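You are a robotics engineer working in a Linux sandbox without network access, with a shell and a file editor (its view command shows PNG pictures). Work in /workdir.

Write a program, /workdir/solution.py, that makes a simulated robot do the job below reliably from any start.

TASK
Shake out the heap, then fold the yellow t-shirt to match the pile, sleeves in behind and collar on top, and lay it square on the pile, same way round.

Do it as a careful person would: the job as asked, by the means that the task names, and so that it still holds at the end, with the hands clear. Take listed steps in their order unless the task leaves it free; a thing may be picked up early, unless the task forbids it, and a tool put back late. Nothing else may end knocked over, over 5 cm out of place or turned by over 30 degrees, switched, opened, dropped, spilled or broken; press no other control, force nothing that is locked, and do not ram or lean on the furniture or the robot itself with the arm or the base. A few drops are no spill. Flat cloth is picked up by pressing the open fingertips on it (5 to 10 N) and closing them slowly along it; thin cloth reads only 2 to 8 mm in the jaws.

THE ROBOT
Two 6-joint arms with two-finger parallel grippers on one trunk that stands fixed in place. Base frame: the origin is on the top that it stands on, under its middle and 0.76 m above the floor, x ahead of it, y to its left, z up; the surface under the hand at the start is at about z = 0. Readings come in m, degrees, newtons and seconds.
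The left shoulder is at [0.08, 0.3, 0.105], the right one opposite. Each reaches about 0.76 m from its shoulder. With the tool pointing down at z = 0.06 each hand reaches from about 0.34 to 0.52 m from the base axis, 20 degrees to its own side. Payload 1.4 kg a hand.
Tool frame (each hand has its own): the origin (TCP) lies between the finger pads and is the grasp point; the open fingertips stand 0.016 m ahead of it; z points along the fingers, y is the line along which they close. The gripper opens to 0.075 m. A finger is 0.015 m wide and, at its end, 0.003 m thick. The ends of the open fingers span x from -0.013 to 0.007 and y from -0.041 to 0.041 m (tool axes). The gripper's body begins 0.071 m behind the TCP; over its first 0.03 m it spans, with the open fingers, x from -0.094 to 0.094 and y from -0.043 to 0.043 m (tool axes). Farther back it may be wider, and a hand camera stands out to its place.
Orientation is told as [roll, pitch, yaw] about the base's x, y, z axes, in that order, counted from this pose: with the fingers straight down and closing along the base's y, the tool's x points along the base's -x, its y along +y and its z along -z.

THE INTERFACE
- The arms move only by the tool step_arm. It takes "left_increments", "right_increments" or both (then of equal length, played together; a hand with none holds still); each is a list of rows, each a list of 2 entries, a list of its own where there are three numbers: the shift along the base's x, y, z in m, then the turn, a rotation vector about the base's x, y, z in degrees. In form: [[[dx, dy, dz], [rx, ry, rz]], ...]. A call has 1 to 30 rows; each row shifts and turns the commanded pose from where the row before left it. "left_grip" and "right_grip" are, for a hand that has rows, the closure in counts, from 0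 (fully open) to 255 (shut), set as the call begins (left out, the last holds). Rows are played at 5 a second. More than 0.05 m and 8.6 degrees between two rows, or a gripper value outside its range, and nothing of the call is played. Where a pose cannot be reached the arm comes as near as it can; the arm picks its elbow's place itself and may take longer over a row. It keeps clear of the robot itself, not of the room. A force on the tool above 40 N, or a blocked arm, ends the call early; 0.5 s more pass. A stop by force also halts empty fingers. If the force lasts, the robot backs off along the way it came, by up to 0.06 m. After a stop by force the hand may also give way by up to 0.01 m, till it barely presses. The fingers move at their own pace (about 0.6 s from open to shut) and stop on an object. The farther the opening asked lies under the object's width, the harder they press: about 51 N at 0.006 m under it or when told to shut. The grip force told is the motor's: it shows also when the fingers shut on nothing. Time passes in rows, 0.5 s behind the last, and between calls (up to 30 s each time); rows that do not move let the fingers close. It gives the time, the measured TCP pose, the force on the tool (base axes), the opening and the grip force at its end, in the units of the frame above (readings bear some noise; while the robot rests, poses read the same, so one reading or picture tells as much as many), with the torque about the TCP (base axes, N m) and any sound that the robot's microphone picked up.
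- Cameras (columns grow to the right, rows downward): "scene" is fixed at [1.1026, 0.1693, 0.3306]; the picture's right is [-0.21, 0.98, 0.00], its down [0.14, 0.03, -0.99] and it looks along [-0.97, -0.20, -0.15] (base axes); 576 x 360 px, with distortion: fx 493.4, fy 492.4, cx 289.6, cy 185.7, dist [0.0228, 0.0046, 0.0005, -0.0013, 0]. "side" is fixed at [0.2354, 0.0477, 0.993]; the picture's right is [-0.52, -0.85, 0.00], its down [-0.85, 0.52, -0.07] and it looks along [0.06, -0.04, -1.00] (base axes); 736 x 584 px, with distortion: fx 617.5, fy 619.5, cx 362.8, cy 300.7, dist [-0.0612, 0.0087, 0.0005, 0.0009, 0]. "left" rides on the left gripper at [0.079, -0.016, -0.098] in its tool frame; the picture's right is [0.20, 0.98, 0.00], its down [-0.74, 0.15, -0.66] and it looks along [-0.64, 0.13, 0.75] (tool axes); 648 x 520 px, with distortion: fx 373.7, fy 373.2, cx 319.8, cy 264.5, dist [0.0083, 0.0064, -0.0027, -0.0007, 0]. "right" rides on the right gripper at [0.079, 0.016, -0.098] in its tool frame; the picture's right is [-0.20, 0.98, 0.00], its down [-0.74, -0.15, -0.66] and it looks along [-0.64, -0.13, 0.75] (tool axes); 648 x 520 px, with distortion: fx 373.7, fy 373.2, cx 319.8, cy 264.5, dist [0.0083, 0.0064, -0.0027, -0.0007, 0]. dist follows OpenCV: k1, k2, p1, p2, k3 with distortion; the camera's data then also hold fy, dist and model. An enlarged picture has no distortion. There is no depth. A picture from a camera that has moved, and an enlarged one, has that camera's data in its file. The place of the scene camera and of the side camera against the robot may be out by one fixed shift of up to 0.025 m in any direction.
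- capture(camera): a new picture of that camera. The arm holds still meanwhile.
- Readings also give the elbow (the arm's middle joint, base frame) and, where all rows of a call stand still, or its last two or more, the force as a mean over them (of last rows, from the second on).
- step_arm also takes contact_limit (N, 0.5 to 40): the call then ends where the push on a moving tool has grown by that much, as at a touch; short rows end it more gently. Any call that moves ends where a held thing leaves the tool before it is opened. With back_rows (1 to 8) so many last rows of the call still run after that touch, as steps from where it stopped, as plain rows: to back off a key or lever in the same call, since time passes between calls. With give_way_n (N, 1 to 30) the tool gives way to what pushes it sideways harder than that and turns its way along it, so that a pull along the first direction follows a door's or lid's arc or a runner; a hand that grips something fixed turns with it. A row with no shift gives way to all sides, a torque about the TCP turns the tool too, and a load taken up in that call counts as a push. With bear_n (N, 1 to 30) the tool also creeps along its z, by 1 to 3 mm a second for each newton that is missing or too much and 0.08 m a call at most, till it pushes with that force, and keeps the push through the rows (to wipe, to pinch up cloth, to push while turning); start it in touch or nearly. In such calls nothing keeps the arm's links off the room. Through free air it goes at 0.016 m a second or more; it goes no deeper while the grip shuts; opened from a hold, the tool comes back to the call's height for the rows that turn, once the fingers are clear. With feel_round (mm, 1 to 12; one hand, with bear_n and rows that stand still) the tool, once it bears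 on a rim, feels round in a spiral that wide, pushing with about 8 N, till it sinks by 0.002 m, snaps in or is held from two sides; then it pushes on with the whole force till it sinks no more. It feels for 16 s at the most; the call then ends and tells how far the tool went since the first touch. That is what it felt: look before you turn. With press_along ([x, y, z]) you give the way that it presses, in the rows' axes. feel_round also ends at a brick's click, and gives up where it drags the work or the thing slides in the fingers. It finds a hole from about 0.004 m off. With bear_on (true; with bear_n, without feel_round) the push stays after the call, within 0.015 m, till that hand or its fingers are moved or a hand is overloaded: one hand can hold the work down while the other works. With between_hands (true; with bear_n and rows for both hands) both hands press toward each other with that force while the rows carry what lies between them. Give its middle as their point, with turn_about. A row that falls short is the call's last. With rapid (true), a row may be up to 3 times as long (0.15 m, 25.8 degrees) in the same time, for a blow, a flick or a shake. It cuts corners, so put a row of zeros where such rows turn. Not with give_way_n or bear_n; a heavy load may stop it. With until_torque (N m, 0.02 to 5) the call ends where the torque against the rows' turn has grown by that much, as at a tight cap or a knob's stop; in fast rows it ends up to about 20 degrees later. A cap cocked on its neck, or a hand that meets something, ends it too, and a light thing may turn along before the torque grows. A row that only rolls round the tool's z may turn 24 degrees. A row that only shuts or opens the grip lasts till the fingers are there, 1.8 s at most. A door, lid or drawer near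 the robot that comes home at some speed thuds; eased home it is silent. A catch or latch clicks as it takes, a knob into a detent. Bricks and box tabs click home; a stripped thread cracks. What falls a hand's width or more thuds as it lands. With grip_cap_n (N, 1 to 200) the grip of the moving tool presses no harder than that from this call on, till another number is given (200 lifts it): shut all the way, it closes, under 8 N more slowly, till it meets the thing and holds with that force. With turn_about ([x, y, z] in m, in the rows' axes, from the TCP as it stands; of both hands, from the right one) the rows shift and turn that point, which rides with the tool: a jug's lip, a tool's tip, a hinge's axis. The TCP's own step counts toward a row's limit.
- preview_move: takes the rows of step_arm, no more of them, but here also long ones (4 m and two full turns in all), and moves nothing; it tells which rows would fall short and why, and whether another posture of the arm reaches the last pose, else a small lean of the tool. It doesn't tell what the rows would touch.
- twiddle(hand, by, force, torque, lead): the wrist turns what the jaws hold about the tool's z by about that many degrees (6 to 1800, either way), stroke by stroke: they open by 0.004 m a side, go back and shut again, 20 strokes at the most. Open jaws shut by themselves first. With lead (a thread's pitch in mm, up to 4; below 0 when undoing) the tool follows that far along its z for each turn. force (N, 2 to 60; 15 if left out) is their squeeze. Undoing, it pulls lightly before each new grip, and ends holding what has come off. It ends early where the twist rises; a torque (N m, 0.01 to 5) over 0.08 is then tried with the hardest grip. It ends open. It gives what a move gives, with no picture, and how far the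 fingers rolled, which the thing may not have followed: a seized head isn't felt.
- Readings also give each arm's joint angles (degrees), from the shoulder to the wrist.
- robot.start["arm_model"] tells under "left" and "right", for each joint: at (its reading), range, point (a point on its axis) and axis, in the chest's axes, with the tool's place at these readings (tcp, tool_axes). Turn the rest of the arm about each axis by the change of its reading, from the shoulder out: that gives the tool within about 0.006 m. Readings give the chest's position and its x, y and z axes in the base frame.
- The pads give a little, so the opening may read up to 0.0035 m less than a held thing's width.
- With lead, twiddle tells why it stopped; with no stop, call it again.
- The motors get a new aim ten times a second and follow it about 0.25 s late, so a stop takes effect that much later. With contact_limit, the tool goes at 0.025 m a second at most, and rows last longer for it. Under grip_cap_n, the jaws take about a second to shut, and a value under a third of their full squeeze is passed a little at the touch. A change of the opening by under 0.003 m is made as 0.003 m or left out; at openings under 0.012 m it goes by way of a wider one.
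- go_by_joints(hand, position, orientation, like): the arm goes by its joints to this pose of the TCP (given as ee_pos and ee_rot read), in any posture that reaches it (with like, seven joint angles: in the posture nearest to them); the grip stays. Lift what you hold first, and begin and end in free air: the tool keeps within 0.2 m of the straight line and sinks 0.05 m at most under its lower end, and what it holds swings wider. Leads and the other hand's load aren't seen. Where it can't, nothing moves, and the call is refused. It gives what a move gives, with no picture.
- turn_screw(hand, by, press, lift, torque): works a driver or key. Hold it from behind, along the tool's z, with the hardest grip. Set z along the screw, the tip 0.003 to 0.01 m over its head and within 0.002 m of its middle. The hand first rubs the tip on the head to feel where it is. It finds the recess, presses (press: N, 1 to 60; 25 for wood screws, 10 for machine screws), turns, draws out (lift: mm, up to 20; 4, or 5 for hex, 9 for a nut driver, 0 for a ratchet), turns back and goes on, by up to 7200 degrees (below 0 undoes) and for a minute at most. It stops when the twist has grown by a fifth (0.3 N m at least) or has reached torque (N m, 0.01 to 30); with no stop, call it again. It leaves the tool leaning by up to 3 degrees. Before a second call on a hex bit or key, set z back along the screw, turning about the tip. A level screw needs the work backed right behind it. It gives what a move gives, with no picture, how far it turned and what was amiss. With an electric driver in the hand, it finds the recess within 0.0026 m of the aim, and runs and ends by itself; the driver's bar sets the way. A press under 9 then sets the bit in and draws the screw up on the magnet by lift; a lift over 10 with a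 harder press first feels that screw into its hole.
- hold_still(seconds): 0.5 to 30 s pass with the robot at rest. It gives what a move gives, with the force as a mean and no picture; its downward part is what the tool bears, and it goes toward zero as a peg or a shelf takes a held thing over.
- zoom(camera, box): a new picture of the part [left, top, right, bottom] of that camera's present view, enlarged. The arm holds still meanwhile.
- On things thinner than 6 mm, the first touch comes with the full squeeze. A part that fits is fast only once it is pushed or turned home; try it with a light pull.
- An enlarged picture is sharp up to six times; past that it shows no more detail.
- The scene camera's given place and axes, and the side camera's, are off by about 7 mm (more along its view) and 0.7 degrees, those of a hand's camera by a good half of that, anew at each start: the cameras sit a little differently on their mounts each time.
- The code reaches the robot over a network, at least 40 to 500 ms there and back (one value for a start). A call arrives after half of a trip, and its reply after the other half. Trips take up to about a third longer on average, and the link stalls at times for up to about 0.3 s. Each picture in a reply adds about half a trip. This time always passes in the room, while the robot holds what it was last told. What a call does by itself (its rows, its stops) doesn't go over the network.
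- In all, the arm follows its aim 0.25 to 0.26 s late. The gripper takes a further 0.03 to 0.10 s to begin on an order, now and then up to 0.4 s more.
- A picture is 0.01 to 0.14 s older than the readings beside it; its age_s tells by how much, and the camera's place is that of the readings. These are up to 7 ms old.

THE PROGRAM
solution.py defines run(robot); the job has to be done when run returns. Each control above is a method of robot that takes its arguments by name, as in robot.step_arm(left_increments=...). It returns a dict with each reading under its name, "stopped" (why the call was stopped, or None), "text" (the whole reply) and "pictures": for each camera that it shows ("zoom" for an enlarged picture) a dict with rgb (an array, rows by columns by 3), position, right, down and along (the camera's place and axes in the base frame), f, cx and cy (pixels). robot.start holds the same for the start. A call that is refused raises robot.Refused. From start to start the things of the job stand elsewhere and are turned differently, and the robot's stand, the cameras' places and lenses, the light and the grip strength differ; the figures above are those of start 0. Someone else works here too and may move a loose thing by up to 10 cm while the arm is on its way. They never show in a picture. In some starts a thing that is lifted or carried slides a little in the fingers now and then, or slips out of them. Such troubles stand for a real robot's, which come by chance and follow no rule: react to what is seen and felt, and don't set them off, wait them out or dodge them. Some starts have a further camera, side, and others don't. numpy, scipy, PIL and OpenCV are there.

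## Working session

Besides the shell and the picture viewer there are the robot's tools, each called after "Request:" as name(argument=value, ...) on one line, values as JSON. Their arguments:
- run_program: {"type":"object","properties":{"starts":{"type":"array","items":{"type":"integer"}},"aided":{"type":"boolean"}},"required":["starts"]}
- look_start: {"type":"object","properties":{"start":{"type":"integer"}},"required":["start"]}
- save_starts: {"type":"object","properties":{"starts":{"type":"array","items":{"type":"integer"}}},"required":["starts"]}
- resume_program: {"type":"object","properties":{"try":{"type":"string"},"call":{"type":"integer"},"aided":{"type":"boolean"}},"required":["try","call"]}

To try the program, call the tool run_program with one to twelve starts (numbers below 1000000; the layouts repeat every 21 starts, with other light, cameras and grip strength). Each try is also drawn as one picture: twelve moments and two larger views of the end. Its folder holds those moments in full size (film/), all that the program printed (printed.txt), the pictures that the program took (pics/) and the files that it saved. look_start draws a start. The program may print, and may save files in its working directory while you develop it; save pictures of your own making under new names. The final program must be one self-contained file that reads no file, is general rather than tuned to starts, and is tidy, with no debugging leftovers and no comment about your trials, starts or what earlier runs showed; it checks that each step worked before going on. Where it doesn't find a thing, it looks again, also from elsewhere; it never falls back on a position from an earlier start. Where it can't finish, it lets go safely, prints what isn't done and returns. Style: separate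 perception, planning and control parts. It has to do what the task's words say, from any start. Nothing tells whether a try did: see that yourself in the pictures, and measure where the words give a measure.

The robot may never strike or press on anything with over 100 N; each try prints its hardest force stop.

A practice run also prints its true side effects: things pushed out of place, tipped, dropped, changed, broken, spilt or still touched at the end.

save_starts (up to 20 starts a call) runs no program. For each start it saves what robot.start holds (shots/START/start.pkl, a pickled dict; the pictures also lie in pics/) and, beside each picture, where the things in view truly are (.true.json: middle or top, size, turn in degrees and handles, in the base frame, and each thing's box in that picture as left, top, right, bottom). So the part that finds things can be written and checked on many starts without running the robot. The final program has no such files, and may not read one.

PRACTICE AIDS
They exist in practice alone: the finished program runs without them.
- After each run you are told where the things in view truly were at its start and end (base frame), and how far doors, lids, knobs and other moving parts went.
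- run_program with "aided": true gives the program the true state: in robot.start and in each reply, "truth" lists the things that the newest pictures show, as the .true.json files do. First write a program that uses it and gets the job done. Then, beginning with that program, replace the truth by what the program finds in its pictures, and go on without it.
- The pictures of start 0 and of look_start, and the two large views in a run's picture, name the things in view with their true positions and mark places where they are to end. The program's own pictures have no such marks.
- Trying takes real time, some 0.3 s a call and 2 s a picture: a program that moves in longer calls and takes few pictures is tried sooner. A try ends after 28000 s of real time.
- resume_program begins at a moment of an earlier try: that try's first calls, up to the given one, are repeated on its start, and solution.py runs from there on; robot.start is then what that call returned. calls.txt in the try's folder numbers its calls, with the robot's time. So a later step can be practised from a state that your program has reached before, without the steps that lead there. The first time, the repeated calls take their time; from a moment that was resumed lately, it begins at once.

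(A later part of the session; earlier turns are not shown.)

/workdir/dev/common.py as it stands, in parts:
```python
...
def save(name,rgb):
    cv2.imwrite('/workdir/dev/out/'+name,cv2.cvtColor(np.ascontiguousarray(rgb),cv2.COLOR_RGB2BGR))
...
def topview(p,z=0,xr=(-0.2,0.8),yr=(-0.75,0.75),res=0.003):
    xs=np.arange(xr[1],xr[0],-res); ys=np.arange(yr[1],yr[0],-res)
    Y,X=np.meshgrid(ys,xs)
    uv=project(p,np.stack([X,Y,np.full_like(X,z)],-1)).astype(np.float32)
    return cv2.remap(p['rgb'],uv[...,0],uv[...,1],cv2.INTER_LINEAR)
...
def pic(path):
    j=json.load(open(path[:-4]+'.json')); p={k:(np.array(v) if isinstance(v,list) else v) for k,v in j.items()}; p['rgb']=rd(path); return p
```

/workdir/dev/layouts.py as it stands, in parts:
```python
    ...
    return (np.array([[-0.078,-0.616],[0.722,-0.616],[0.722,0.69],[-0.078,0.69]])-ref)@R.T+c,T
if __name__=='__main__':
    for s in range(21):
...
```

```bash
cd /workdir; for s in 2 4 5 6 9 10 15 19; do echo == $s; grep -E "variant|TRUTH|shirt frame|##|!!" runs/006_start$s/log.txt | cut -c1-220; done; ls runs/006_start2/pics
```

```text
== 2
variant 0
   TRUTH H [[0.434, -0.054, 0.002], [0.352, -0.144, 0.001]] S [[0.341, -0.378, 0.042], [0.347, 0.027, 0.001]] neck [0.261, -0.202, 0.002] c [0.352, -0.165, 0.017] top 0.056 open 0.36 corners [[0.358, -0.387, 0.039], [0.4
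[14] lay2     t=38.4 wall=417 | l [0.203, 0.137, 0.035] [0.6, 1.3, -49.0] F [3.9, -3.1, -0.1] w 0.002 | r [0.211, -0.276, 0.043] [0.1, 0.7, 9.4] F [2.9, -0.2, 1.4] w 0.0041 ## ["right hand out of reach, approached as far
   TRUTH H [[0.496, 0.053, 0.002], [0.476, -0.252, 0.011]] S [[0.199, -0.279, 0.011], [0.215, 0.137, 0.012]] neck [0.249, -0.079, 0.002] c [0.311, -0.088, 0.012] top 0.044 open 0.64 corners [[0.476, -0.252, 0.011], [0.49
   TRUTH H [[0.412, 0.067, 0.489], [0.392, -0.228, 0.502]] S [[0.283, -0.267, 0.171], [0.337, 0.103, 0.162]] neck [0.286, -0.093, 0.098] c [0.35, -0.087, 0.28] top 0.509 open 0.31 corners [[0.401, -0.225, 0.497], [0.412,
   TRUTH H [[0.24, 0.06, 0.025], [0.228, -0.218, 0.034]] S [[0.41, -0.233, 0.004], [0.459, 0.15, 0.008]] neck [0.556, -0.086, 0.003] c [0.364, -0.073, 0.006] top 0.038 open 0.76 corners [[0.196, -0.226, 0.022], [0.571, -
   in shirt frame [(np.float64(0.003), np.float64(0.139)), (np.float64(-0.003), np.float64(-0.139)), (np.float64(0.179), np.float64(-0.15)), (np.float64(0.22), np.float64(0.234)), (np.float64(0.322), np.float64(-0.0))]
   TRUTH H [[0.242, 0.058, 0.025], [0.24, -0.204, 0.038]] S [[0.386, -0.206, 0.021], [0.459, 0.149, 0.008]] neck [0.553, -0.09, 0.003] c [0.364, -0.069, 0.007] top 0.04 open 0.71 corners [[0.214, -0.225, 0.005], [0.566, 
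   TRUTH H [[0.241, 0.056, 0.025], [0.235, -0.125, 0.02]] S [[0.387, -0.214, 0.017], [0.459, 0.149, 0.008]] neck [0.553, -0.09, 0.003] c [0.364, -0.07, 0.007] top 0.04 open 0.71 corners [[0.25, -0.211, 0.018], [0.567, -0
   TRUTH H [[0.225, -0.032, 0.009], [0.235, -0.123, 0.02]] S [[0.389, -0.217, 0.015], [0.447, -0.075, 0.015]] neck [0.556, -0.081, 0.002] c [0.366, -0.096, 0.009] top 0.045 open 0.52 corners [[0.222, -0.187, 0.007], [0.5
   TRUTH H [[0.223, -0.035, 0.01], [0.235, -0.123, 0.02]] S [[0.389, -0.217, 0.015], [0.446, -0.075, 0.015]] neck [0.556, -0.081, 0.002] c [0.365, -0.097, 0.009] top 0.048 open 0.52 corners [[0.21, -0.176, 0.008], [0.548
[65] go       t=135.4 wall=1062 | l [0.24, 0.049, 0.106] [0.2, 0.4, -73.4] F [2.4, -3.9, 1.8] w 0.0299 | r [0.239, -0.189, 0.11] [-0.1, -0.2, 69.0] F [1.9, 0.1, 0.5] w 0.0299 ## ['right hand out of reach, approached as f
[66] over     t=136.2 wall=1063 | l [0.239, 0.049, 0.106] [0.0, 0.5, -73.4] F [0.0, 1.1, -0.5] w 0.0401 | r [0.238, -0.19, 0.109] [0.1, 0.0, 69.0] F [0.7, -0.6, -0.4] w 0.0401 ## ['left hand out of reach, approached as f
[69] fold     t=139.9 wall=1070 | l [0.239, 0.05, 0.087] [0.0, 0.7, -73.4] F [-0.5, 0.5, -0.5] w 0.0 | r [0.238, -0.19, 0.092] [0.1, 0.0, 69.0] F [-0.1, -0.1, -0.5] w 0.0 ## ['left hand out of reach, approached as far as
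[70] open     t=140.9 wall=1072 | l [0.24, 0.05, 0.087] [-0.1, 0.4, -84.0] F [4.5, -6.4, 1.5] w 0.0299 | r [0.24, -0.189, 0.092] [0.1, 0.0, 76.7] F [1.5, 0.2, 0.2] w 0.0299 ## ['right hand out of reach, approached as far
   TRUTH H [[0.223, -0.035, 0.01], [0.235, -0.123, 0.02]] S [[0.389, -0.217, 0.015], [0.446, -0.075, 0.015]] neck [0.556, -0.081, 0.002] c [0.365, -0.097, 0.009] top 0.048 open 0.52 corners [[0.21, -0.176, 0.008], [0.548
   TRUTH H [[0.483, -0.049, 0.021], [0.465, -0.108, 0.033]] S [[0.566, -0.138, 0.042], [0.551, -0.076, 0.249]] neck [0.611, -0.068, 0.1] c [0.542, -0.089, 0.108] top 0.271 open 0.19 corners [[0.602, -0.139, 0.102], [0.65
[80] carry    t=162.6 wall=1198 | l [0.439, 0.147, 0.332] [-24.2, -33.6, 20.4] F [3.5, -1.3, 3.8] w 0.0044 ## ['left hand out of reach, approached as far as the arm can: row 16 (row 16: joint 4 at its end (1 is at the sh
   TRUTH H [[0.418, 0.073, 0.04], [0.503, 0.049, 0.004]] S [[0.467, 0.158, 0.099], [0.433, 0.147, 0.325]] neck [0.392, 0.187, 0.167] c [0.433, 0.136, 0.168] top 0.345 open 0.16 corners [[0.402, 0.05, 0.076], [0.513, 0.04
   TRUTH H [[0.441, 0.114, 0.012], [0.55, 0.159, 0.011]] S [[0.427, 0.227, 0.043], [0.24, 0.294, 0.074]] neck [0.329, 0.228, 0.059] c [0.362, 0.217, 0.051] top 0.085 open 0.31 corners [[0.489, 0.1, 0.025], [0.55, 0.159, 
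== 4
variant 1
   TRUTH H [[0.402, 0.028, 0.002], [0.43, -0.085, 0.007]] S [[0.359, -0.374, 0.036], [0.347, 0.065, 0.007]] neck [0.268, -0.171, 0.002] c [0.357, -0.142, 0.016] top 0.054 open 0.36 corners [[0.368, -0.378, 0.038], [0.405
[14] lay2     t=41.1 wall=418 | l [0.202, 0.133, 0.038] [0.3, 0.4, -48.8] F [2.9, -0.8, 2.1] w 0.0018 | r [0.208, -0.274, 0.046] [0.1, 0.1, 9.7] F [3.8, 0.5, 2.2] w 0.0027 ## ["right hand out of reach, approached as far 
   TRUTH H [[0.544, 0.044, 0.002], [0.5, -0.27, 0.012]] S [[0.262, -0.299, 0.013], [0.191, 0.116, 0.002]] neck [0.205, -0.087, 0.002] c [0.334, -0.097, 0.008] top 0.047 open 0.74 corners [[0.5, -0.27, 0.012], [0.544, 0.0
   TRUTH H [[0.404, 0.069, 0.474], [0.401, -0.225, 0.481]] S [[0.432, -0.25, 0.138], [0.443, 0.099, 0.126]] neck [0.367, -0.081, 0.059] c [0.394, -0.079, 0.253] top 0.488 open 0.16 corners [[0.367, -0.244, 0.115], [0.447
   TRUTH H [[0.231, 0.059, 0.016], [0.233, -0.227, 0.022]] S [[0.476, -0.3, 0.013], [0.523, 0.046, 0.018]] neck [0.565, -0.109, 0.006] c [0.384, -0.096, 0.006] top 0.035 open 0.79 corners [[0.195, -0.226, 0.018], [0.477,
   in shirt frame [(np.float64(-0.012), np.float64(0.143)), (np.float64(0.012), np.float64(-0.143)), (np.float64(0.259), np.float64(-0.197)), (np.float64(0.28), np.float64(0.151)), (np.float64(0.334), np.float64(-0.0))]
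[30] go       t=75.8 wall=646 | r [0.413, -0.313, 0.12] [-0.3, -0.8, -11.6] F [2.9, 0.2, 0.3] w 0.0303 | l [0.255, -0.156, 0.094] [9.9, 18.1, -156.3] F [0.7, -1.8, 0.4] w 0.0297 ## ['stopped in row 18 (left hand): the ar
[31] over     t=77.2 wall=649 | r [0.421, -0.304, 0.105] [-0.3, -0.7, -8.3] F [1.0, 0.8, 0.3] w 0.0402 | l [0.254, -0.175, 0.086] [5.5, 20.4, -173.6] F [-1.2, 11.1, -3.5] w 0.0399 ## ['left hand out of reach, approached 
[34] fold     t=80.5 wall=654 | r [0.42, -0.304, 0.085] [-0.4, 0.0, -8.3] F [0.4, -0.6, 0.5] w 0.0 | l [0.258, -0.177, 0.07] [5.4, 20.5, -173.9] F [0.2, 1.6, 0.0] w 0.0 ## ['left hand out of reach, approached as far as t
   TRUTH H [[0.231, 0.059, 0.016], [0.233, -0.227, 0.022]] S [[0.476, -0.3, 0.013], [0.523, 0.046, 0.018]] neck [0.565, -0.109, 0.006] c [0.384, -0.096, 0.006] top 0.035 open 0.79 corners [[0.195, -0.226, 0.018], [0.477,
[41] go       t=96.5 wall=684 | l [0.486, 0.052, 0.093] [-1.0, -16.4, -1.1] F [4.2, -1.8, 2.3] w 0.03 | r [0.249, 0.052, 0.08] [-0.1, 0.5, -3.8] F [-1.1, -2.7, -0.6] w 0.03 ## ['left hand out of reach, approached as far 
[42] over     t=97.8 wall=687 | l [0.486, 0.05, 0.092] [-0.9, -16.4, -1.5] F [-1.1, 1.3, -1.3] w 0.0399 | r [0.25, 0.053, 0.065] [-0.1, 0.2, -4.4] F [-2.3, -5.5, -0.4] w 0.0399 ## ['left hand out of reach, approached as 
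[45] fold     t=101.2 wall=692 | l [0.49, 0.048, 0.072] [-0.6, -16.0, -1.7] F [-3.2, 2.4, -1.5] w 0.0 | r [0.248, 0.051, 0.034] [-0.2, -0.1, -4.3] F [2.3, 2.4, 1.4] w 0.0 ## ['left hand out of reach, approached as far as
   TRUTH H [[0.231, 0.059, 0.016], [0.233, -0.227, 0.022]] S [[0.476, -0.3, 0.013], [0.523, 0.046, 0.018]] neck [0.565, -0.109, 0.006] c [0.384, -0.096, 0.006] top 0.035 open 0.79 corners [[0.195, -0.226, 0.018], [0.477,
[50] go       t=112.9 wall=714 | l [0.255, 0.047, 0.106] [-0.3, -0.3, -78.9] F [-1.1, 1.8, -0.2] w 0.03 | r [0.246, -0.194, 0.099] [-0.4, -0.1, 74.7] F [-1.9, -0.4, -0.5] w 0.03 ## ['left hand out of reach, approached as
[51] over     t=113.6 wall=716 | l [0.255, 0.047, 0.106] [-0.3, -0.3, -78.9] F [0.5, -1.1, -0.8] w 0.0399 | r [0.247, -0.194, 0.098] [-0.5, -0.1, 74.7] F [-0.3, 0.4, 0.5] w 0.0399 ## ['left hand out of reach, approached 
[54] fold     t=117.2 wall=722 | l [0.254, 0.048, 0.085] [-0.4, -0.1, -78.9] F [0.5, 0.2, 0.5] w 0.0 | r [0.246, -0.194, 0.078] [-0.4, -0.1, 74.8] F [0.6, -0.3, -0.1] w 0.0 ## ['left hand out of reach, approached as far 
[55] open     t=118.5 wall=724 | l [0.255, 0.049, 0.084] [-0.6, 0.3, -86.7] F [1.3, -1.0, 0.5] w 0.03 | r [0.247, -0.193, 0.078] [-0.4, -0.1, 77.2] F [1.0, -0.3, 0.3] w 0.03 ## ['right hand out of reach, approached as fa
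   TRUTH H [[0.231, 0.059, 0.016], [0.233, -0.227, 0.022]] S [[0.476, -0.3, 0.013], [0.523, 0.046, 0.018]] neck [0.565, -0.109, 0.006] c [0.384, -0.096, 0.006] top 0.035 open 0.79 corners [[0.195, -0.226, 0.018], [0.477,
   TRUTH H [[0.565, -0.025, 0.023], [0.529, -0.208, 0.036]] S [[0.6, -0.151, 0.053], [0.541, -0.033, 0.065]] neck [0.535, -0.105, 0.154] c [0.551, -0.107, 0.114] top 0.26 open 0.19 corners [[0.502, -0.219, 0.016], [0.637
[65] carry    t=143.5 wall=860 | l [0.432, 0.222, 0.321] [-31.8, -10.5, 64.4] F [-3.1, -1.3, -5.2] w 0.0033 ## ['left hand out of reach, approached as far as the arm can: row 22 (row 22: joint 4 at its end (1 is at the s
   TRUTH H [[0.395, 0.165, 0.028], [0.501, 0.173, 0.011]] S [[0.42, 0.255, 0.095], [0.377, 0.129, 0.146]] neck [0.427, 0.192, 0.22] c [0.419, 0.207, 0.177] top 0.335 open 0.16 corners [[0.46, 0.107, 0.06], [0.498, 0.268,
   !! unreachable left [0.432 0.244 0.303] 2.9594830061870425
   !! unreachable left [0.227 0.223 0.058] -0.03854092444120738
[67] lay4     t=148.7 wall=927 | l [0.244, 0.23, 0.074] [-25.7, 22.4, 108.6] F [0.9, -3.2, 1.7] w 0.0033 ## ['left hand out of reach, approached as far as the arm can: row 23 (row 23: joint 6 at its end (1 is at the shou
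   TRUTH H [[0.39, 0.161, 0.014], [0.52, 0.236, 0.009]] S [[0.408, 0.286, 0.043], [0.393, 0.18, 0.052]] neck [0.339, 0.207, 0.077] c [0.359, 0.246, 0.056] top 0.092 open 0.27 corners [[0.465, 0.158, 0.003], [0.513, 0.254
== 5
variant 2
   TRUTH H [[0.405, -0.002, 0.006], [0.403, -0.102, 0.002]] S [[0.338, -0.373, 0.042], [0.31, 0.04, 0.01]] neck [0.255, -0.206, 0.002] c [0.341, -0.161, 0.017] top 0.062 open 0.35 corners [[0.363, -0.381, 0.035], [0.402,
[14] lay2     t=43.7 wall=683 | l [0.206, 0.134, 0.034] [0.4, 1.4, -49.4] F [-0.6, 2.8, -1.1] w 0.0026 | r [0.21, -0.279, 0.045] [0.2, 0.9, 9.3] F [4.6, -0.6, 1.4] w 0.0041 ## ["right hand out of reach, approached as far
   TRUTH H [[0.538, 0.022, 0.003], [0.511, -0.278, 0.012]] S [[0.22, -0.295, 0.014], [0.209, 0.131, 0.007]] neck [0.221, -0.09, 0.002] c [0.326, -0.105, 0.009] top 0.046 open 0.74 corners [[0.511, -0.278, 0.012], [0.542,
   TRUTH H [[0.41, 0.062, 0.465], [0.392, -0.222, 0.49]] S [[0.32, -0.255, 0.147], [0.358, 0.051, 0.119]] neck [0.32, -0.106, 0.074] c [0.358, -0.089, 0.263] top 0.498 open 0.22 corners [[0.314, -0.265, 0.152], [0.412, -
   TRUTH H [[0.234, 0.061, 0.008], [0.237, -0.223, 0.019]] S [[0.471, -0.196, 0.008], [0.505, 0.081, 0.016]] neck [0.57, -0.069, 0.003] c [0.379, -0.067, 0.007] top 0.028 open 0.75 corners [[0.202, -0.236, 0.013], [0.558
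   in shirt frame [(np.float64(0.004), np.float64(0.142)), (np.float64(-0.004), np.float64(-0.142)), (np.float64(0.231), np.float64(-0.123)), (np.float64(0.275), np.float64(0.152)), (np.float64(0.335), np.float64(-0.0))]
   TRUTH H [[0.242, 0.056, 0.008], [0.25, -0.223, 0.018]] S [[0.477, -0.18, 0.004], [0.505, 0.068, 0.016]] neck [0.567, -0.081, 0.004] c [0.381, -0.071, 0.007] top 0.028 open 0.71 corners [[0.216, -0.24, 0.012], [0.583, 
   TRUTH H [[0.237, 0.05, 0.008], [0.236, -0.079, 0.018]] S [[0.473, -0.187, 0.006], [0.505, 0.068, 0.016]] neck [0.567, -0.082, 0.002] c [0.378, -0.065, 0.008] top 0.045 open 0.63 corners [[0.199, -0.15, 0.017], [0.581,
   TRUTH H [[0.254, 0.042, 0.011], [0.238, -0.076, 0.017]] S [[0.474, -0.187, 0.005], [0.513, -0.002, 0.025]] neck [0.574, -0.083, 0.003] c [0.383, -0.076, 0.01] top 0.045 open 0.53 corners [[0.548, -0.178, 0.014], [0.58
   TRUTH H [[0.24, -0.05, 0.007], [0.24, -0.07, 0.017]] S [[0.474, -0.187, 0.006], [0.507, 0.013, 0.018]] neck [0.572, -0.082, 0.003] c [0.382, -0.077, 0.01] top 0.045 open 0.49 corners [[0.207, -0.145, 0.011], [0.585, -
   TRUTH H [[0.416, -0.037, 0.045], [0.672, -0.071, 0.015]] S [[0.479, -0.191, 0.004], [0.537, 0.033, 0.018]] neck [0.605, -0.089, 0.002] c [0.513, -0.067, 0.017] top 0.057 open 0.31 corners [[0.528, -0.195, 0.022], [0.6
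   TRUTH H [[0.53, -0.06, 0.209], [0.601, -0.056, 0.062]] S [[0.486, -0.198, 0.003], [0.544, 0.035, 0.013]] neck [0.614, -0.094, 0.002] c [0.541, -0.08, 0.079] top 0.272 open 0.22 corners [[0.592, -0.192, 0.014], [0.641,
[80] carry    t=180.5 wall=1529 | l [0.422, 0.165, 0.324] [-27.8, -24.2, 34.7] F [-5.5, 0.4, -8.1] w 0.0037 ## ['left hand out of reach, approached as far as the arm can: row 17 (row 17: joint 4 at its end (1 is at the s
   TRUTH H [[0.407, 0.123, 0.278], [0.417, 0.181, 0.106]] S [[0.374, 0.05, 0.001], [0.364, 0.121, 0.001]] neck [0.502, 0.122, 0.002] c [0.419, 0.128, 0.115] top 0.332 open 0.17 corners [[0.475, 0.021, 0.001], [0.519, 0.1
   !! unreachable left [0.421 0.19  0.313] -2.8347737304342076
   !! unreachable left [0.419 0.215 0.303] 1.2979551045079205
[82] lay4     t=183.5 wall=1552 | l [0.421, 0.191, 0.313] [-24.5, 14.0, 103.3] F [4.3, -1.7, 6.4] w 0.0036 ## ['left hand out of reach, approached as far as the arm can: row 10 (row 10: joint 4, 6 at its end (1 is at the
   !! unreachable left [0.421 0.191 0.313] -2.745380162181135
   !! unreachable left [0.421 0.191 0.313] -2.745380162181135
   !! unreachable left [0.421 0.191 0.313] -2.745380162181135
   !! unreachable left [0.421 0.191 0.348] -2.7799729719527164
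   !! unreachable left [0.421 0.191 0.383] -2.9222808150950215
[83] open     t=185.0 wall=1563 | l [0.421, 0.192, 0.313] [-24.2, 14.7, 103.5] F [0.1, -0.9, -0.1] w 0.0296 ## ['left hand out of reach, approached as far as the arm can: row 1 (row 1: joint 4, 6 at its end (1 is at the 
   TRUTH H [[0.502, 0.158, 0.045], [0.4, 0.199, 0.02]] S [[0.371, 0.063, 0.001], [0.358, 0.13, 0.001]] neck [0.505, 0.127, 0.002] c [0.418, 0.147, 0.028] top 0.091 open 0.21 corners [[0.466, 0.027, 0.009], [0.519, 0.181,
== 6
variant 3
   TRUTH H [[0.253, 0.072, 0.002], [0.27, -0.081, 0.014]] S [[0.335, -0.381, 0.044], [0.32, 0.031, 0.001]] neck [0.221, -0.192, 0.004] c [0.313, -0.143, 0.014] top 0.059 open 0.42 corners [[0.346, -0.385, 0.036], [0.415,
[14] lay2     t=43.5 wall=516 | l [0.206, 0.132, 0.038] [0.5, 0.2, -49.1] F [4.1, -4.1, 1.7] w 0.0043 | r [0.21, -0.275, 0.045] [0.1, 0.3, 9.6] F [2.7, 0.6, 1.3] w 0.0041 ## ["right hand out of reach, approached as far a
   TRUTH H [[0.229, 0.15, 0.002], [0.184, 0.024, 0.002]] S [[0.204, -0.293, 0.008], [0.213, 0.14, 0.031]] neck [0.246, -0.088, 0.002] c [0.217, -0.04, 0.018] top 0.052 open 0.28 corners [[0.207, -0.306, 0.003], [0.295, 0
   TRUTH H [[0.46, -0.229, 0.378], [0.409, -0.215, 0.297]] S [[0.383, -0.162, 0.135], [0.329, -0.282, 0.197]] neck [0.386, -0.213, 0.156] c [0.375, -0.222, 0.307] top 0.499 open 0.15 corners [[0.466, -0.272, 0.405], [0.4
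   TRUTH H [[0.333, -0.253, 0.012], [0.353, -0.147, 0.005]] S [[0.48, -0.138, 0.001], [0.432, -0.293, 0.005]] neck [0.478, -0.16, 0.013] c [0.34, -0.203, 0.017] top 0.053 open 0.32 corners [[0.439, -0.305, 0.013], [0.491
< truncated lines 84-187 >
... 0.014] top 0.042 open 0.3 corners [[0.185, -0.294, 0.018], [0.214,
   TRUTH H [[0.146, 0.183, 0.002], [0.178, 0.0, 0.014]] S [[0.194, -0.295, 0.011], [0.178, 0.136, 0.016]] neck [0.257, -0.094, 0.002] c [0.209, -0.042, 0.013] top 0.038 open 0.31 corners [[0.172, -0.289, 0.018], [0.206, 
   in shirt frame [(np.float64(-0.089), np.float64(0.027)), (np.float64(0.089), np.float64(-0.027)), (np.float64(0.359), np.float64(-0.148)), (np.float64(-0.032), np.float64(0.035)), (np.float64(0.208), np.float64(0.0))]
   TRUTH H [[0.146, 0.183, 0.002], [0.178, -0.001, 0.014]] S [[0.283, -0.26, 0.005], [0.178, 0.136, 0.016]] neck [0.258, -0.094, 0.002] c [0.216, -0.039, 0.013] top 0.042 open 0.3 corners [[0.219, -0.258, 0.01], [0.291, 
[43] fold     t=91.1 wall=758 | r [0.1, -0.061, 0.01] [1.2, 0.6, 117.3] F [0.7, 1.1, 2.9] w 0.0083 ## ["right hand out of reach, approached as far as the arm can: row 8 (row 8: the arm would meet the robot's body; short 
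   TRUTH H [[0.102, 0.135, 0.006], [0.094, -0.05, 0.009]] S [[0.282, -0.259, 0.005], [0.101, 0.093, 0.017]] neck [0.227, -0.109, 0.012] c [0.159, -0.072, 0.015] top 0.05 open 0.3 corners [[0.219, -0.27, 0.01], [0.292, -0
   TRUTH H [[0.102, 0.135, 0.006], [0.094, -0.05, 0.009]] S [[0.282, -0.259, 0.005], [0.101, 0.093, 0.017]] neck [0.227, -0.109, 0.012] c [0.159, -0.072, 0.015] top 0.05 open 0.3 corners [[0.219, -0.27, 0.01], [0.292, -0
[58] over     t=120.3 wall=827 | l [0.151, 0.164, 0.029] [-0.2, 0.2, -62.6] F [0.1, -0.1, 0.4] w 0.04 ## ["left hand out of reach, approached as far as the arm can: row 2 (row 2: the arm would meet the robot's body; shor
[59] bear     t=121.1 wall=828 | l [0.151, 0.165, 0.028] [-0.2, 0.3, -62.6] F [0.2, 0.4, 0.0] w 0.04 ## ["left hand out of reach, approached as far as the arm can: row 1 (row 1: the arm would meet the robot's body; short
[60] shut     t=122.5 wall=830 | l [0.151, 0.164, 0.026] [-0.2, 0.2, -62.6] F [0.4, -0.8, 0.3] w 0.0 ## ["left hand out of reach, approached as far as the arm can: row 2 (row 2: the arm would meet the robot's body; short
[61] fold     t=123.3 wall=832 | l [0.151, 0.165, 0.026] [-0.2, 0.3, -62.6] F [-0.4, 0.1, 1.9] w 0.0 ## ["left hand out of reach, approached as far as the arm can: row 1 (row 1: the arm would meet the robot's body; short
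   TRUTH H [[0.102, 0.135, 0.006], [0.094, -0.05, 0.009]] S [[0.282, -0.259, 0.005], [0.101, 0.093, 0.017]] neck [0.227, -0.109, 0.012] c [0.159, -0.072, 0.015] top 0.05 open 0.3 corners [[0.219, -0.27, 0.01], [0.292, -0
   TRUTH H [[0.415, -0.066, 0.002], [0.284, -0.128, 0.028]] S [[0.212, -0.353, 0.005], [0.358, -0.264, 0.001]] neck [0.28, -0.22, 0.004] c [0.267, -0.202, 0.018] top 0.057 open 0.31 corners [[0.343, -0.306, 0.002], [0.41
   TRUTH H [[0.34, -0.152, 0.142], [0.31, -0.199, 0.132]] S [[0.204, -0.229, 0.02], [0.328, -0.285, 0.027]] neck [0.264, -0.216, 0.023] c [0.28, -0.202, 0.154] top 0.306 open 0.13 corners [[0.338, -0.292, 0.115], [0.405,
[81] carry    t=167.2 wall=1108 | l [0.432, 0.162, 0.32] [-14.3, -35.2, 6.9] F [1.8, -0.7, 1.2] w 0.0041 ## ['left hand out of reach, approached as far as the arm can: row 21 (row 21: joint 4 at its end (1 is at the shou
   TRUTH H [[0.354, 0.118, 0.169], [0.427, 0.168, 0.18]] S [[0.511, 0.17, 0.084], [0.437, 0.238, 0.069]] neck [0.456, 0.167, 0.08] c [0.448, 0.159, 0.203] top 0.36 open 0.13 corners [[0.504, 0.091, 0.095], [0.517, 0.18, 
   TRUTH H [[0.327, 0.189, 0.056], [0.346, 0.241, 0.053]] S [[0.438, 0.262, 0.044], [0.351, 0.188, 0.043]] neck [0.425, 0.225, 0.048] c [0.341, 0.278, 0.056] top 0.094 open 0.29 corners [[0.242, 0.192, 0.046], [0.439, 0.
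== 19
variant 7
   TRUTH H [[0.419, -0.028, 0.002], [0.376, -0.149, 0.002]] S [[0.335, -0.38, 0.041], [0.348, 0.031, 0.004]] neck [0.269, -0.204, 0.002] c [0.357, -0.173, 0.017] top 0.058 open 0.35 corners [[0.362, -0.39, 0.039], [0.438
[14] lay2     t=39.5 wall=429 | l [0.204, 0.137, 0.036] [0.2, -0.3, -48.9] F [2.0, -0.3, 0.9] w 0.0022 | r [0.21, -0.274, 0.037] [0.1, 1.1, 9.4] F [4.8, 2.1, 2.3] w 0.0042 ## ["right hand out of reach, approached as far 
   TRUTH H [[0.512, 0.032, 0.002], [0.471, -0.263, 0.01]] S [[0.232, -0.291, 0.019], [0.247, 0.147, 0.016]] neck [0.185, -0.089, 0.002] c [0.315, -0.097, 0.008] top 0.036 open 0.71 corners [[0.476, -0.263, 0.02], [0.516,
   TRUTH H [[0.404, 0.066, 0.492], [0.39, -0.225, 0.503]] S [[0.336, -0.285, 0.159], [0.366, 0.114, 0.146]] neck [0.308, -0.084, 0.089] c [0.36, -0.083, 0.277] top 0.507 open 0.26 corners [[0.353, -0.286, 0.169], [0.376,
   TRUTH H [[0.228, 0.052, 0.026], [0.235, -0.229, 0.03]] S [[0.497, -0.21, 0.017], [0.5, 0.053, 0.017]] neck [0.567, -0.085, 0.002] c [0.378, -0.087, 0.007] top 0.041 open 0.77 corners [[0.195, -0.233, 0.023], [0.527, -
   in shirt frame [(np.float64(-0.002), np.float64(0.141)), (np.float64(0.002), np.float64(-0.141)), (np.float64(0.264), np.float64(-0.124)), (np.float64(0.27), np.float64(0.139)), (np.float64(0.336), np.float64(-0.0))]
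[30] go       t=76.9 wall=699 | r [0.4, -0.273, 0.142] [1.3, -3.6, -12.5] F [2.2, 0.3, 1.6] w 0.0299 | l [0.259, -0.115, 0.102] [11.4, 12.3, -138.8] F [0.6, -2.3, 0.0] w 0.0295 ## ['stopped in row 16 (left hand): the arm
[31] over     t=79.0 wall=702 | r [0.433, -0.23, 0.1] [0.1, -0.4, 0.6] F [-9.6, -1.8, -3.6] w 0.0398 | l [0.256, -0.163, 0.084] [0.9, 21.5, 171.1] F [-1.2, 7.8, -1.6] w 0.0396 ## ['left hand out of reach, approached as f
[34] fold     t=82.9 wall=710 | r [0.438, -0.226, 0.076] [0.2, -0.6, 0.7] F [1.5, 0.8, 1.9] w 0.0 | l [0.261, -0.166, 0.064] [0.5, 21.5, 170.8] F [-1.2, 2.7, 0.1] w 0.0 ## ['left hand out of reach, approached as far as t
[35] open     t=84.3 wall=712 | r [0.437, -0.225, 0.074] [0.0, -0.2, 0.7] F [-0.5, -0.4, -0.4] w 0.0299 | l [0.261, -0.167, 0.065] [0.2, 21.9, 170.7] F [0.5, -0.5, -0.7] w 0.0299 ## ['stopped in row 4 (left hand): the ar
[36] go       t=85.2 wall=715 | l [0.262, -0.166, 0.065] [0.4, 21.8, 171.6] F [-0.2, 1.4, 0.6] w 0.0299 | r [0.437, -0.225, 0.074] [0.0, -0.2, 0.7] F [-0.1, 0.2, -0.3] w 0.0299 ## ['left hand out of reach, approached as 
   TRUTH H [[0.228, 0.052, 0.026], [0.235, -0.229, 0.03]] S [[0.497, -0.21, 0.017], [0.5, 0.053, 0.017]] neck [0.567, -0.085, 0.002] c [0.378, -0.087, 0.007] top 0.041 open 0.77 corners [[0.195, -0.233, 0.023], [0.527, -
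[40] go       t=89.8 wall=724 | r [0.294, -0.126, 0.14] [-1.1, -1.9, 32.7] F [4.0, -0.9, -0.7] w 0.0299 ## ['right hand out of reach, approached as far as the arm can: row 12 (row 12: the arm would meet the other arm; sh
[41] go       t=91.0 wall=728 | l [0.259, -0.1, 0.084] [-2.4, 25.5, -173.8] F [-3.1, 8.3, -2.6] w 0.0299 | r [0.295, -0.126, 0.14] [-1.1, -2.2, 32.9] F [4.1, -1.2, 0.3] w 0.0299 ## ['left hand out of reach, approached as
[42] over     t=91.9 wall=730 | l [0.26, -0.103, 0.089] [0.2, 25.3, -168.6] F [-1.4, 0.3, -0.8] w 0.04 | r [0.291, -0.122, 0.14] [-0.2, -2.1, 32.7] F [6.7, 1.0, 3.4] w 0.04 ## ['left hand out of reach, approached as far 
[45] fold     t=97.1 wall=740 | l [0.281, -0.092, 0.061] [13.9, 17.2, -112.8] F [-0.2, 0.9, -0.6] w 0.0 | r [0.291, -0.107, 0.116] [0.0, -2.8, 22.1] F [0.7, 0.2, 1.3] w 0.0 ## ['left hand out of reach, approached as far 
[47] open     t=99.1 wall=744 | l [0.275, -0.105, 0.043] [15.0, 14.3, -108.0] F [0.7, -5.9, 0.8] w 0.0299 | r [0.289, -0.12, 0.087] [1.1, -2.1, 19.7] F [-1.8, -0.2, -0.6] w 0.0299 ## ['left hand out of reach, approached 
[48] go       t=100.2 wall=746 | r [0.289, -0.119, 0.088] [1.3, -2.1, 18.4] F [5.9, 5.5, 3.4] w 0.0299 | l [0.276, -0.105, 0.045] [15.8, 12.3, -104.2] F [-0.5, -0.4, -0.1] w 0.0299 ## ['left hand out of reach, approached
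[49] go       t=101.2 wall=749 | r [0.304, -0.106, 0.104] [11.0, -5.9, -6.2] F [-0.5, 32.4, -3.6] w 0.0299 | l [0.286, -0.081, 0.055] [20.5, 7.6, -97.8] F [0.9, -13.0, 0.5] w 0.0299 ## ['the left wrist leant on something
   TRUTH H [[0.228, 0.052, 0.026], [0.235, -0.229, 0.03]] S [[0.497, -0.21, 0.017], [0.5, 0.053, 0.017]] neck [0.567, -0.085, 0.002] c [0.378, -0.087, 0.007] top 0.041 open 0.77 corners [[0.195, -0.233, 0.023], [0.527, -
[52] go       t=103.1 wall=757 | l [0.282, -0.072, 0.054] [19.4, 6.5, -90.8] F [-1.6, -10.0, -1.0] w 0.0299 | r [0.309, -0.111, 0.106] [10.5, -5.5, -10.9] F [1.5, 27.9, 0.2] w 0.0299 ## ['left hand out of reach, approach
[53] go       t=104.3 wall=759 | l [0.286, -0.082, 0.049] [20.8, 4.5, -97.8] F [0.2, 2.4, -0.6] w 0.0299 | r [0.315, -0.08, 0.106] [15.6, -7.9, -8.8] F [1.7, 1.9, 1.2] w 0.0299 ## ['the left wrist leant on something, up 
[54] over     t=106.5 wall=763 | l [0.288, -0.113, 0.042] [14.9, -5.1, -95.2] F [-3.0, 8.4, -1.6] w 0.04 | r [0.309, -0.043, 0.103] [10.6, -15.4, 30.8] F [-0.6, -0.6, -1.0] w 0.04 ## ['the left wrist leant on something, 
[55] bear     t=107.9 wall=767 | l [0.291, -0.112, 0.036] [14.8, -4.9, -95.2] F [-0.8, 1.4, 1.8] w 0.04 | r [0.307, -0.047, 0.094] [9.7, -14.4, 32.0] F [0.3, -0.1, 0.9] w 0.04 ## ['the right forearm leant on something, u
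[56] shut     t=109.4 wall=769 | l [0.293, -0.113, 0.03] [15.0, -5.2, -95.2] F [-0.4, 0.2, 1.5] w 0.0 | r [0.31, -0.045, 0.087] [9.3, -14.5, 32.2] F [4.4, 4.0, 2.5] w 0.0 ## ['hardest press of base, trunk or arm so far: 
[57] fold     t=110.5 wall=772 | l [0.298, -0.123, 0.03] [15.3, -7.5, -95.1] F [-1.5, 1.8, 1.4] w 0.0 | r [0.313, -0.043, 0.09] [10.0, -14.9, 31.5] F [0.0, -0.3, -0.7] w 0.0 ## ['the left forearm leant on something, up t
[58] open     t=111.9 wall=775 | l [0.305, -0.127, 0.038] [14.5, -9.3, -94.1] F [-4.0, 9.1, -2.7] w 0.0299 | r [0.319, -0.042, 0.101] [9.3, -15.2, 35.0] F [-0.3, -0.3, -0.8] w 0.0299 ## ['the left forearm leant on someth
[59] go       t=113.0 wall=777 | l [0.309, -0.131, 0.046] [13.9, -10.9, -92.8] F [-4.3, 8.3, -1.7] w 0.0299 | r [0.325, -0.04, 0.113] [9.1, -16.4, 36.8] F [0.4, 0.0, -1.0] w 0.0299 ## ['the left forearm leant on somethin
   TRUTH H [[0.228, 0.052, 0.026], [0.235, -0.229, 0.03]] S [[0.497, -0.21, 0.017], [0.5, 0.053, 0.017]] neck [0.567, -0.085, 0.002] c [0.378, -0.087, 0.007] top 0.041 open 0.77 corners [[0.195, -0.233, 0.023], [0.527, -
[62] go       t=114.5 wall=786 | l [0.306, -0.13, 0.046] [13.7, -10.6, -92.4] F [1.8, -3.4, -1.0] w 0.0299 ## ['left hand out of reach, approached as far as the arm can: row 1 (row 1: the arm would meet the other arm; sh
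[63] go       t=115.4 wall=787 | l [0.316, -0.14, 0.052] [17.2, -14.4, -100.9] F [3.1, -12.4, 1.9] w 0.0299 ## ['the left wrist leant on something, up to 4 N', 'hardest press of base, trunk or arm so far: 45 N']
[64] over     t=117.0 wall=790 | l [0.291, -0.16, 0.035] [0.6, -25.5, -99.3] F [4.2, -7.3, -0.9] w 0.0499 ## ['the left forearm leant on something, up to 33 N', 'hardest press of base, trunk or arm so far: 45 N', 'stoppe
[65] bear     t=118.5 wall=792 | l [0.289, -0.164, 0.032] [0.8, -25.8, -99.5] F [1.8, -3.0, 0.5] w 0.0499 ## ['hardest press of base, trunk or arm so far: 45 N']
[66] shut     t=120.1 wall=796 | l [0.288, -0.168, 0.024] [0.7, -26.3, -99.4] F [0.6, 0.8, 1.2] w 0.0 ## ['hardest press of base, trunk or arm so far: 45 N']
[67] lift4    t=121.0 wall=798 | l [0.288, -0.169, 0.024] [0.8, -26.4, -99.5] F [-0.6, 0.1, 0.1] w 0.0 ## ['left hand out of reach, approached as far as the arm can: row 1 (row 1: the arm would meet the other arm; short 
   TRUTH H [[0.228, 0.052, 0.026], [0.235, -0.229, 0.03]] S [[0.497, -0.21, 0.017], [0.5, 0.053, 0.017]] neck [0.567, -0.085, 0.002] c [0.378, -0.087, 0.007] top 0.041 open 0.77 corners [[0.195, -0.233, 0.023], [0.527, -
[69] carry    t=122.4 wall=803 | l [0.288, -0.168, 0.023] [0.8, -26.1, -99.1] F [-4.0, 8.0, -0.8] w 0.0 ## ['left hand out of reach, approached as far as the arm can: row 1 (row 1: the arm would meet the other arm; short
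   TRUTH H [[0.228, 0.052, 0.026], [0.235, -0.229, 0.03]] S [[0.497, -0.21, 0.017], [0.5, 0.053, 0.017]] neck [0.567, -0.085, 0.002] c [0.378, -0.087, 0.007] top 0.041 open 0.77 corners [[0.195, -0.233, 0.023], [0.527, -
   !! unreachable left [ 0.297 -0.145  0.036] -25.952304096907056
   !! unreachable left [ 0.307 -0.121  0.048] -23.369610111960924
   !! unreachable left [ 0.316 -0.097  0.061] -20.613856137955906
   !! unreachable left [ 0.326 -0.074  0.074] -17.68001885044154
   !! unreachable left [ 0.335 -0.05   0.086] -14.567641462106764
   !! unreachable left [ 0.345 -0.026  0.099] -11.281487012874464
   !! unreachable left [ 0.354 -0.003  0.111] -7.8282450661824186
   !! unreachable left [0.363 0.021 0.124] -4.224603607477249
   !! unreachable left [0.373 0.045 0.137] -0.4922628819383732
[71] lay4     t=123.5 wall=808 | l [0.29, -0.168, 0.024] [2.2, -26.0, -102.5] F [-0.2, -0.8, -0.2] w 0.0 ## ['left hand out of reach, approached as far as the arm can: row 1 (row 1: the arm would meet the other arm; shor
[72] lay4     t=124.4 wall=810 | l [0.29, -0.168, 0.023] [2.2, -26.0, -102.5] F [0.1, 0.5, 0.7] w 0.0 ## ['left hand out of reach, approached as far as the arm can: row 1 (row 1: the arm would meet the other arm; short b
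   !! unreachable left [ 0.29  -0.168  0.023] -28.166655790553904
   !! unreachable left [ 0.29  -0.168  0.023] -28.166655790553904
   !! unreachable left [ 0.29  -0.168  0.023] -28.166655790553904
   !! unreachable left [ 0.29  -0.168  0.058] -28.166655790553904
   !! unreachable left [ 0.29  -0.168  0.093] -28.166655790553904
[73] open     t=125.3 wall=812 | l [0.289, -0.167, 0.022] [2.1, -25.7, -102.5] F [0.5, -0.3, 0.0] w 0.0299 ## ['left hand out of reach, approached as far as the arm can: row 1 (row 1: the arm would meet the other arm; sh
   !! unreachable left [ 0.29  -0.158  0.034] -19.491579275783295
   !! unreachable left [ 0.29  -0.149  0.047] -10.802450990480708
   !! unreachable left [ 0.291 -0.14   0.06 ] -2.1677415569484566
[74] go       t=126.2 wall=815 | l [0.288, -0.168, 0.022] [0.8, -25.7, -99.3] F [-1.4, 1.6, 0.7] w 0.0299 ## ['left hand out of reach, approached as far as the arm can: row 1 (row 1: the arm would meet the other arm; sho
[75] go       t=127.0 wall=817 | l [0.288, -0.168, 0.022] [0.8, -25.7, -99.3] F [0.2, 0.5, 0.0] w 0.0299 ## ['left hand out of reach, approached as far as the arm can: row 1 (row 1: the arm would meet the other arm; shor
   TRUTH H [[0.228, 0.052, 0.026], [0.235, -0.229, 0.03]] S [[0.497, -0.21, 0.017], [0.5, 0.053, 0.017]] neck [0.567, -0.085, 0.002] c [0.378, -0.087, 0.007] top 0.041 open 0.77 corners [[0.195, -0.233, 0.023], [0.527, -
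000_left.json
000_left.png
000_right.json
000_right.png
000_scene.json
000_scene.png
000_side.json
000_side.png
009_side.json
009_side.png
021_side.json
021_side.png
030_scene.json
030_scene.png
035_side.json
035_side.png
036_zoom.json
036_zoom.png
047_side.json
047_side.png
048_zoom.json
048_zoom.png
058_side.json
058_side.png
059_zoom.json
059_zoom.png
070_side.json
070_side.png
071_zoom.json
071_zoom.png
081_side.json
081_side.png
082_zoom.json
082_zoom.png
092_side.json
092_side.png
093_zoom.json
093_zoom.png
100_scene.json
100_scene.png
102_scene.json
102_scene.png
107_side.json
107_side.png
108_zoom.json
108_zoom.png
109_scene.json
109_scene.png
```

View /workdir/runs/006_start2/film.png

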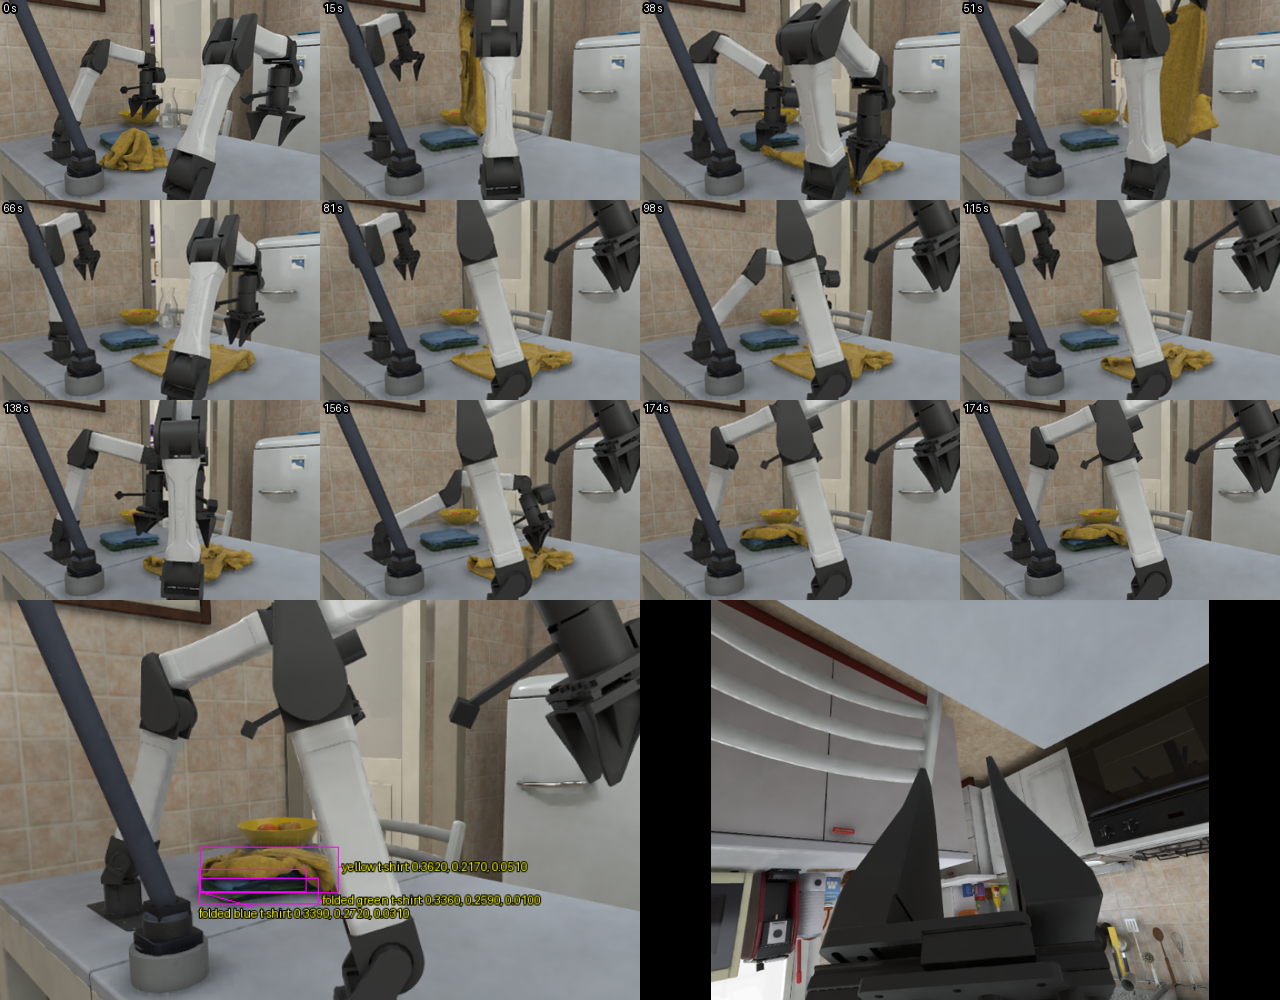

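```bash
cd /workdir/dev; cat common.py; cat > stages.py <<'E'
import sys,glob,numpy as np,cv2
from common import *
def stages(run,starts,cam='side',xr=(0.05,0.75),yr=(-0.45,0.42),res=0.0032,sel=None,name='st.png'):
    rows=[]
    for s in starts:
        fs=sorted(glob.glob(f'../runs/{run}_start{s}/pics/*_{cam}.png'))[1:]
        if sel: fs=[fs[i] for i in sel if i<len(fs)]
        ims=[]
        for f in fs:
            p=pic(f); t=topview(p,0.0,xr,yr,res).copy(); cv2.putText(t,f"{s}:{f.split('/')[-1][:3]}",(3,14),0,0.45,(255,0,0),1); ims.append(t)
        rows.append(ims)
    n=max(map(len,rows)); z=np.zeros_like(rows[0][0])
    save(name,np.vstack([np.hstack(r+[z]*(n-len(r))) for r in rows]))
if __name__=='__main__':
    stages(sys.argv[1],sys.argv[2].split(','),sel=[int(v) for v in sys.argv[3].split(',')] if len(sys.argv)>3 else None,res=float(sys.argv[4]) if len(sys.argv)>4 else 0.0032)
E
python3 stages.py 006 2,4,5,6,9,10,15,19 0,1,2 0.0032; python3 -c "
from PIL import Image
import numpy as np
a=np.array(Image.open('out/st.png')); h=a.shape[0]//2
Image.fromarray(np.hstack([a[:h],a[h:]])).save('out/st.png')"
```

```text
import pickle, json, numpy as np, cv2, os
def load(s):
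    return pickle.load(open(f'/workdir/shots/{s}/start.pkl','rb'))
def truth(s,cam='side'):
    return json.load(open(f'/workdir/shots/{s}/pics/000_{cam}.true.json'))['things']
def save(name,rgb):
    cv2.imwrite('/workdir/dev/out/'+name,cv2.cvtColor(np.ascontiguousarray(rgb),cv2.COLOR_RGB2BGR))
def sheet(ims,cols,size=None,labels=None):
    if size is None: size=ims[0].shape[1::-1]
    rows=(len(ims)+cols-1)//cols
    out=np.zeros((rows*size[1],cols*size[0],3),np.uint8)
    for i,im in enumerate(ims):
        if im.ndim==2: im=np.dstack([im]*3)
        t=cv2.resize(im,size,interpolation=cv2.INTER_AREA)
        if labels is not None: cv2.putText(t,str(labels[i]),(4,16),0,0.55,(255,0,0),2)
        out[i//cols*size[1]:(i//cols+1)*size[1],i%cols*size[0]:(i%cols+1)*size[0]]=t
    return out
def project(p,X):
    X=np.asarray(X,float); d=X-p['position']
    z=d@p['along']; x=(d@p['right'])/z; y=(d@p['down'])/z
    if p.get('dist') is not None:
        k1,k2,p1,p2,k3=p['dist']; r2=x*x+y*y
        s=1+k1*r2+k2*r2*r2+k3*r2**3
        x,y=x*s+2*p1*x*y+p2*(r2+2*x*x), y*s+p1*(r2+2*y*y)+2*p2*x*y
    return np.stack([p['f']*x+p['cx'],p.get('fy',p['f'])*y+p['cy']],-1)
def topview(p,z=0,xr=(-0.2,0.8),yr=(-0.75,0.75),res=0.003):
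    xs=np.arange(xr[1],xr[0],-res); ys=np.arange(yr[1],yr[0],-res)
    Y,X=np.meshgrid(ys,xs)
    uv=project(p,np.stack([X,Y,np.full_like(X,z)],-1)).astype(np.float32)
    return cv2.remap(p['rgb'],uv[...,0],uv[...,1],cv2.INTER_LINEAR)
def rd(path):
    return cv2.cvtColor(cv2.imread(path),cv2.COLOR_BGR2RGB)
def pic(path):
    j=json.load(open(path[:-4]+'.json')); p={k:(np.array(v) if isinstance(v,list) else v) for k,v in j.items()}; p['rgb']=rd(path); return p
```

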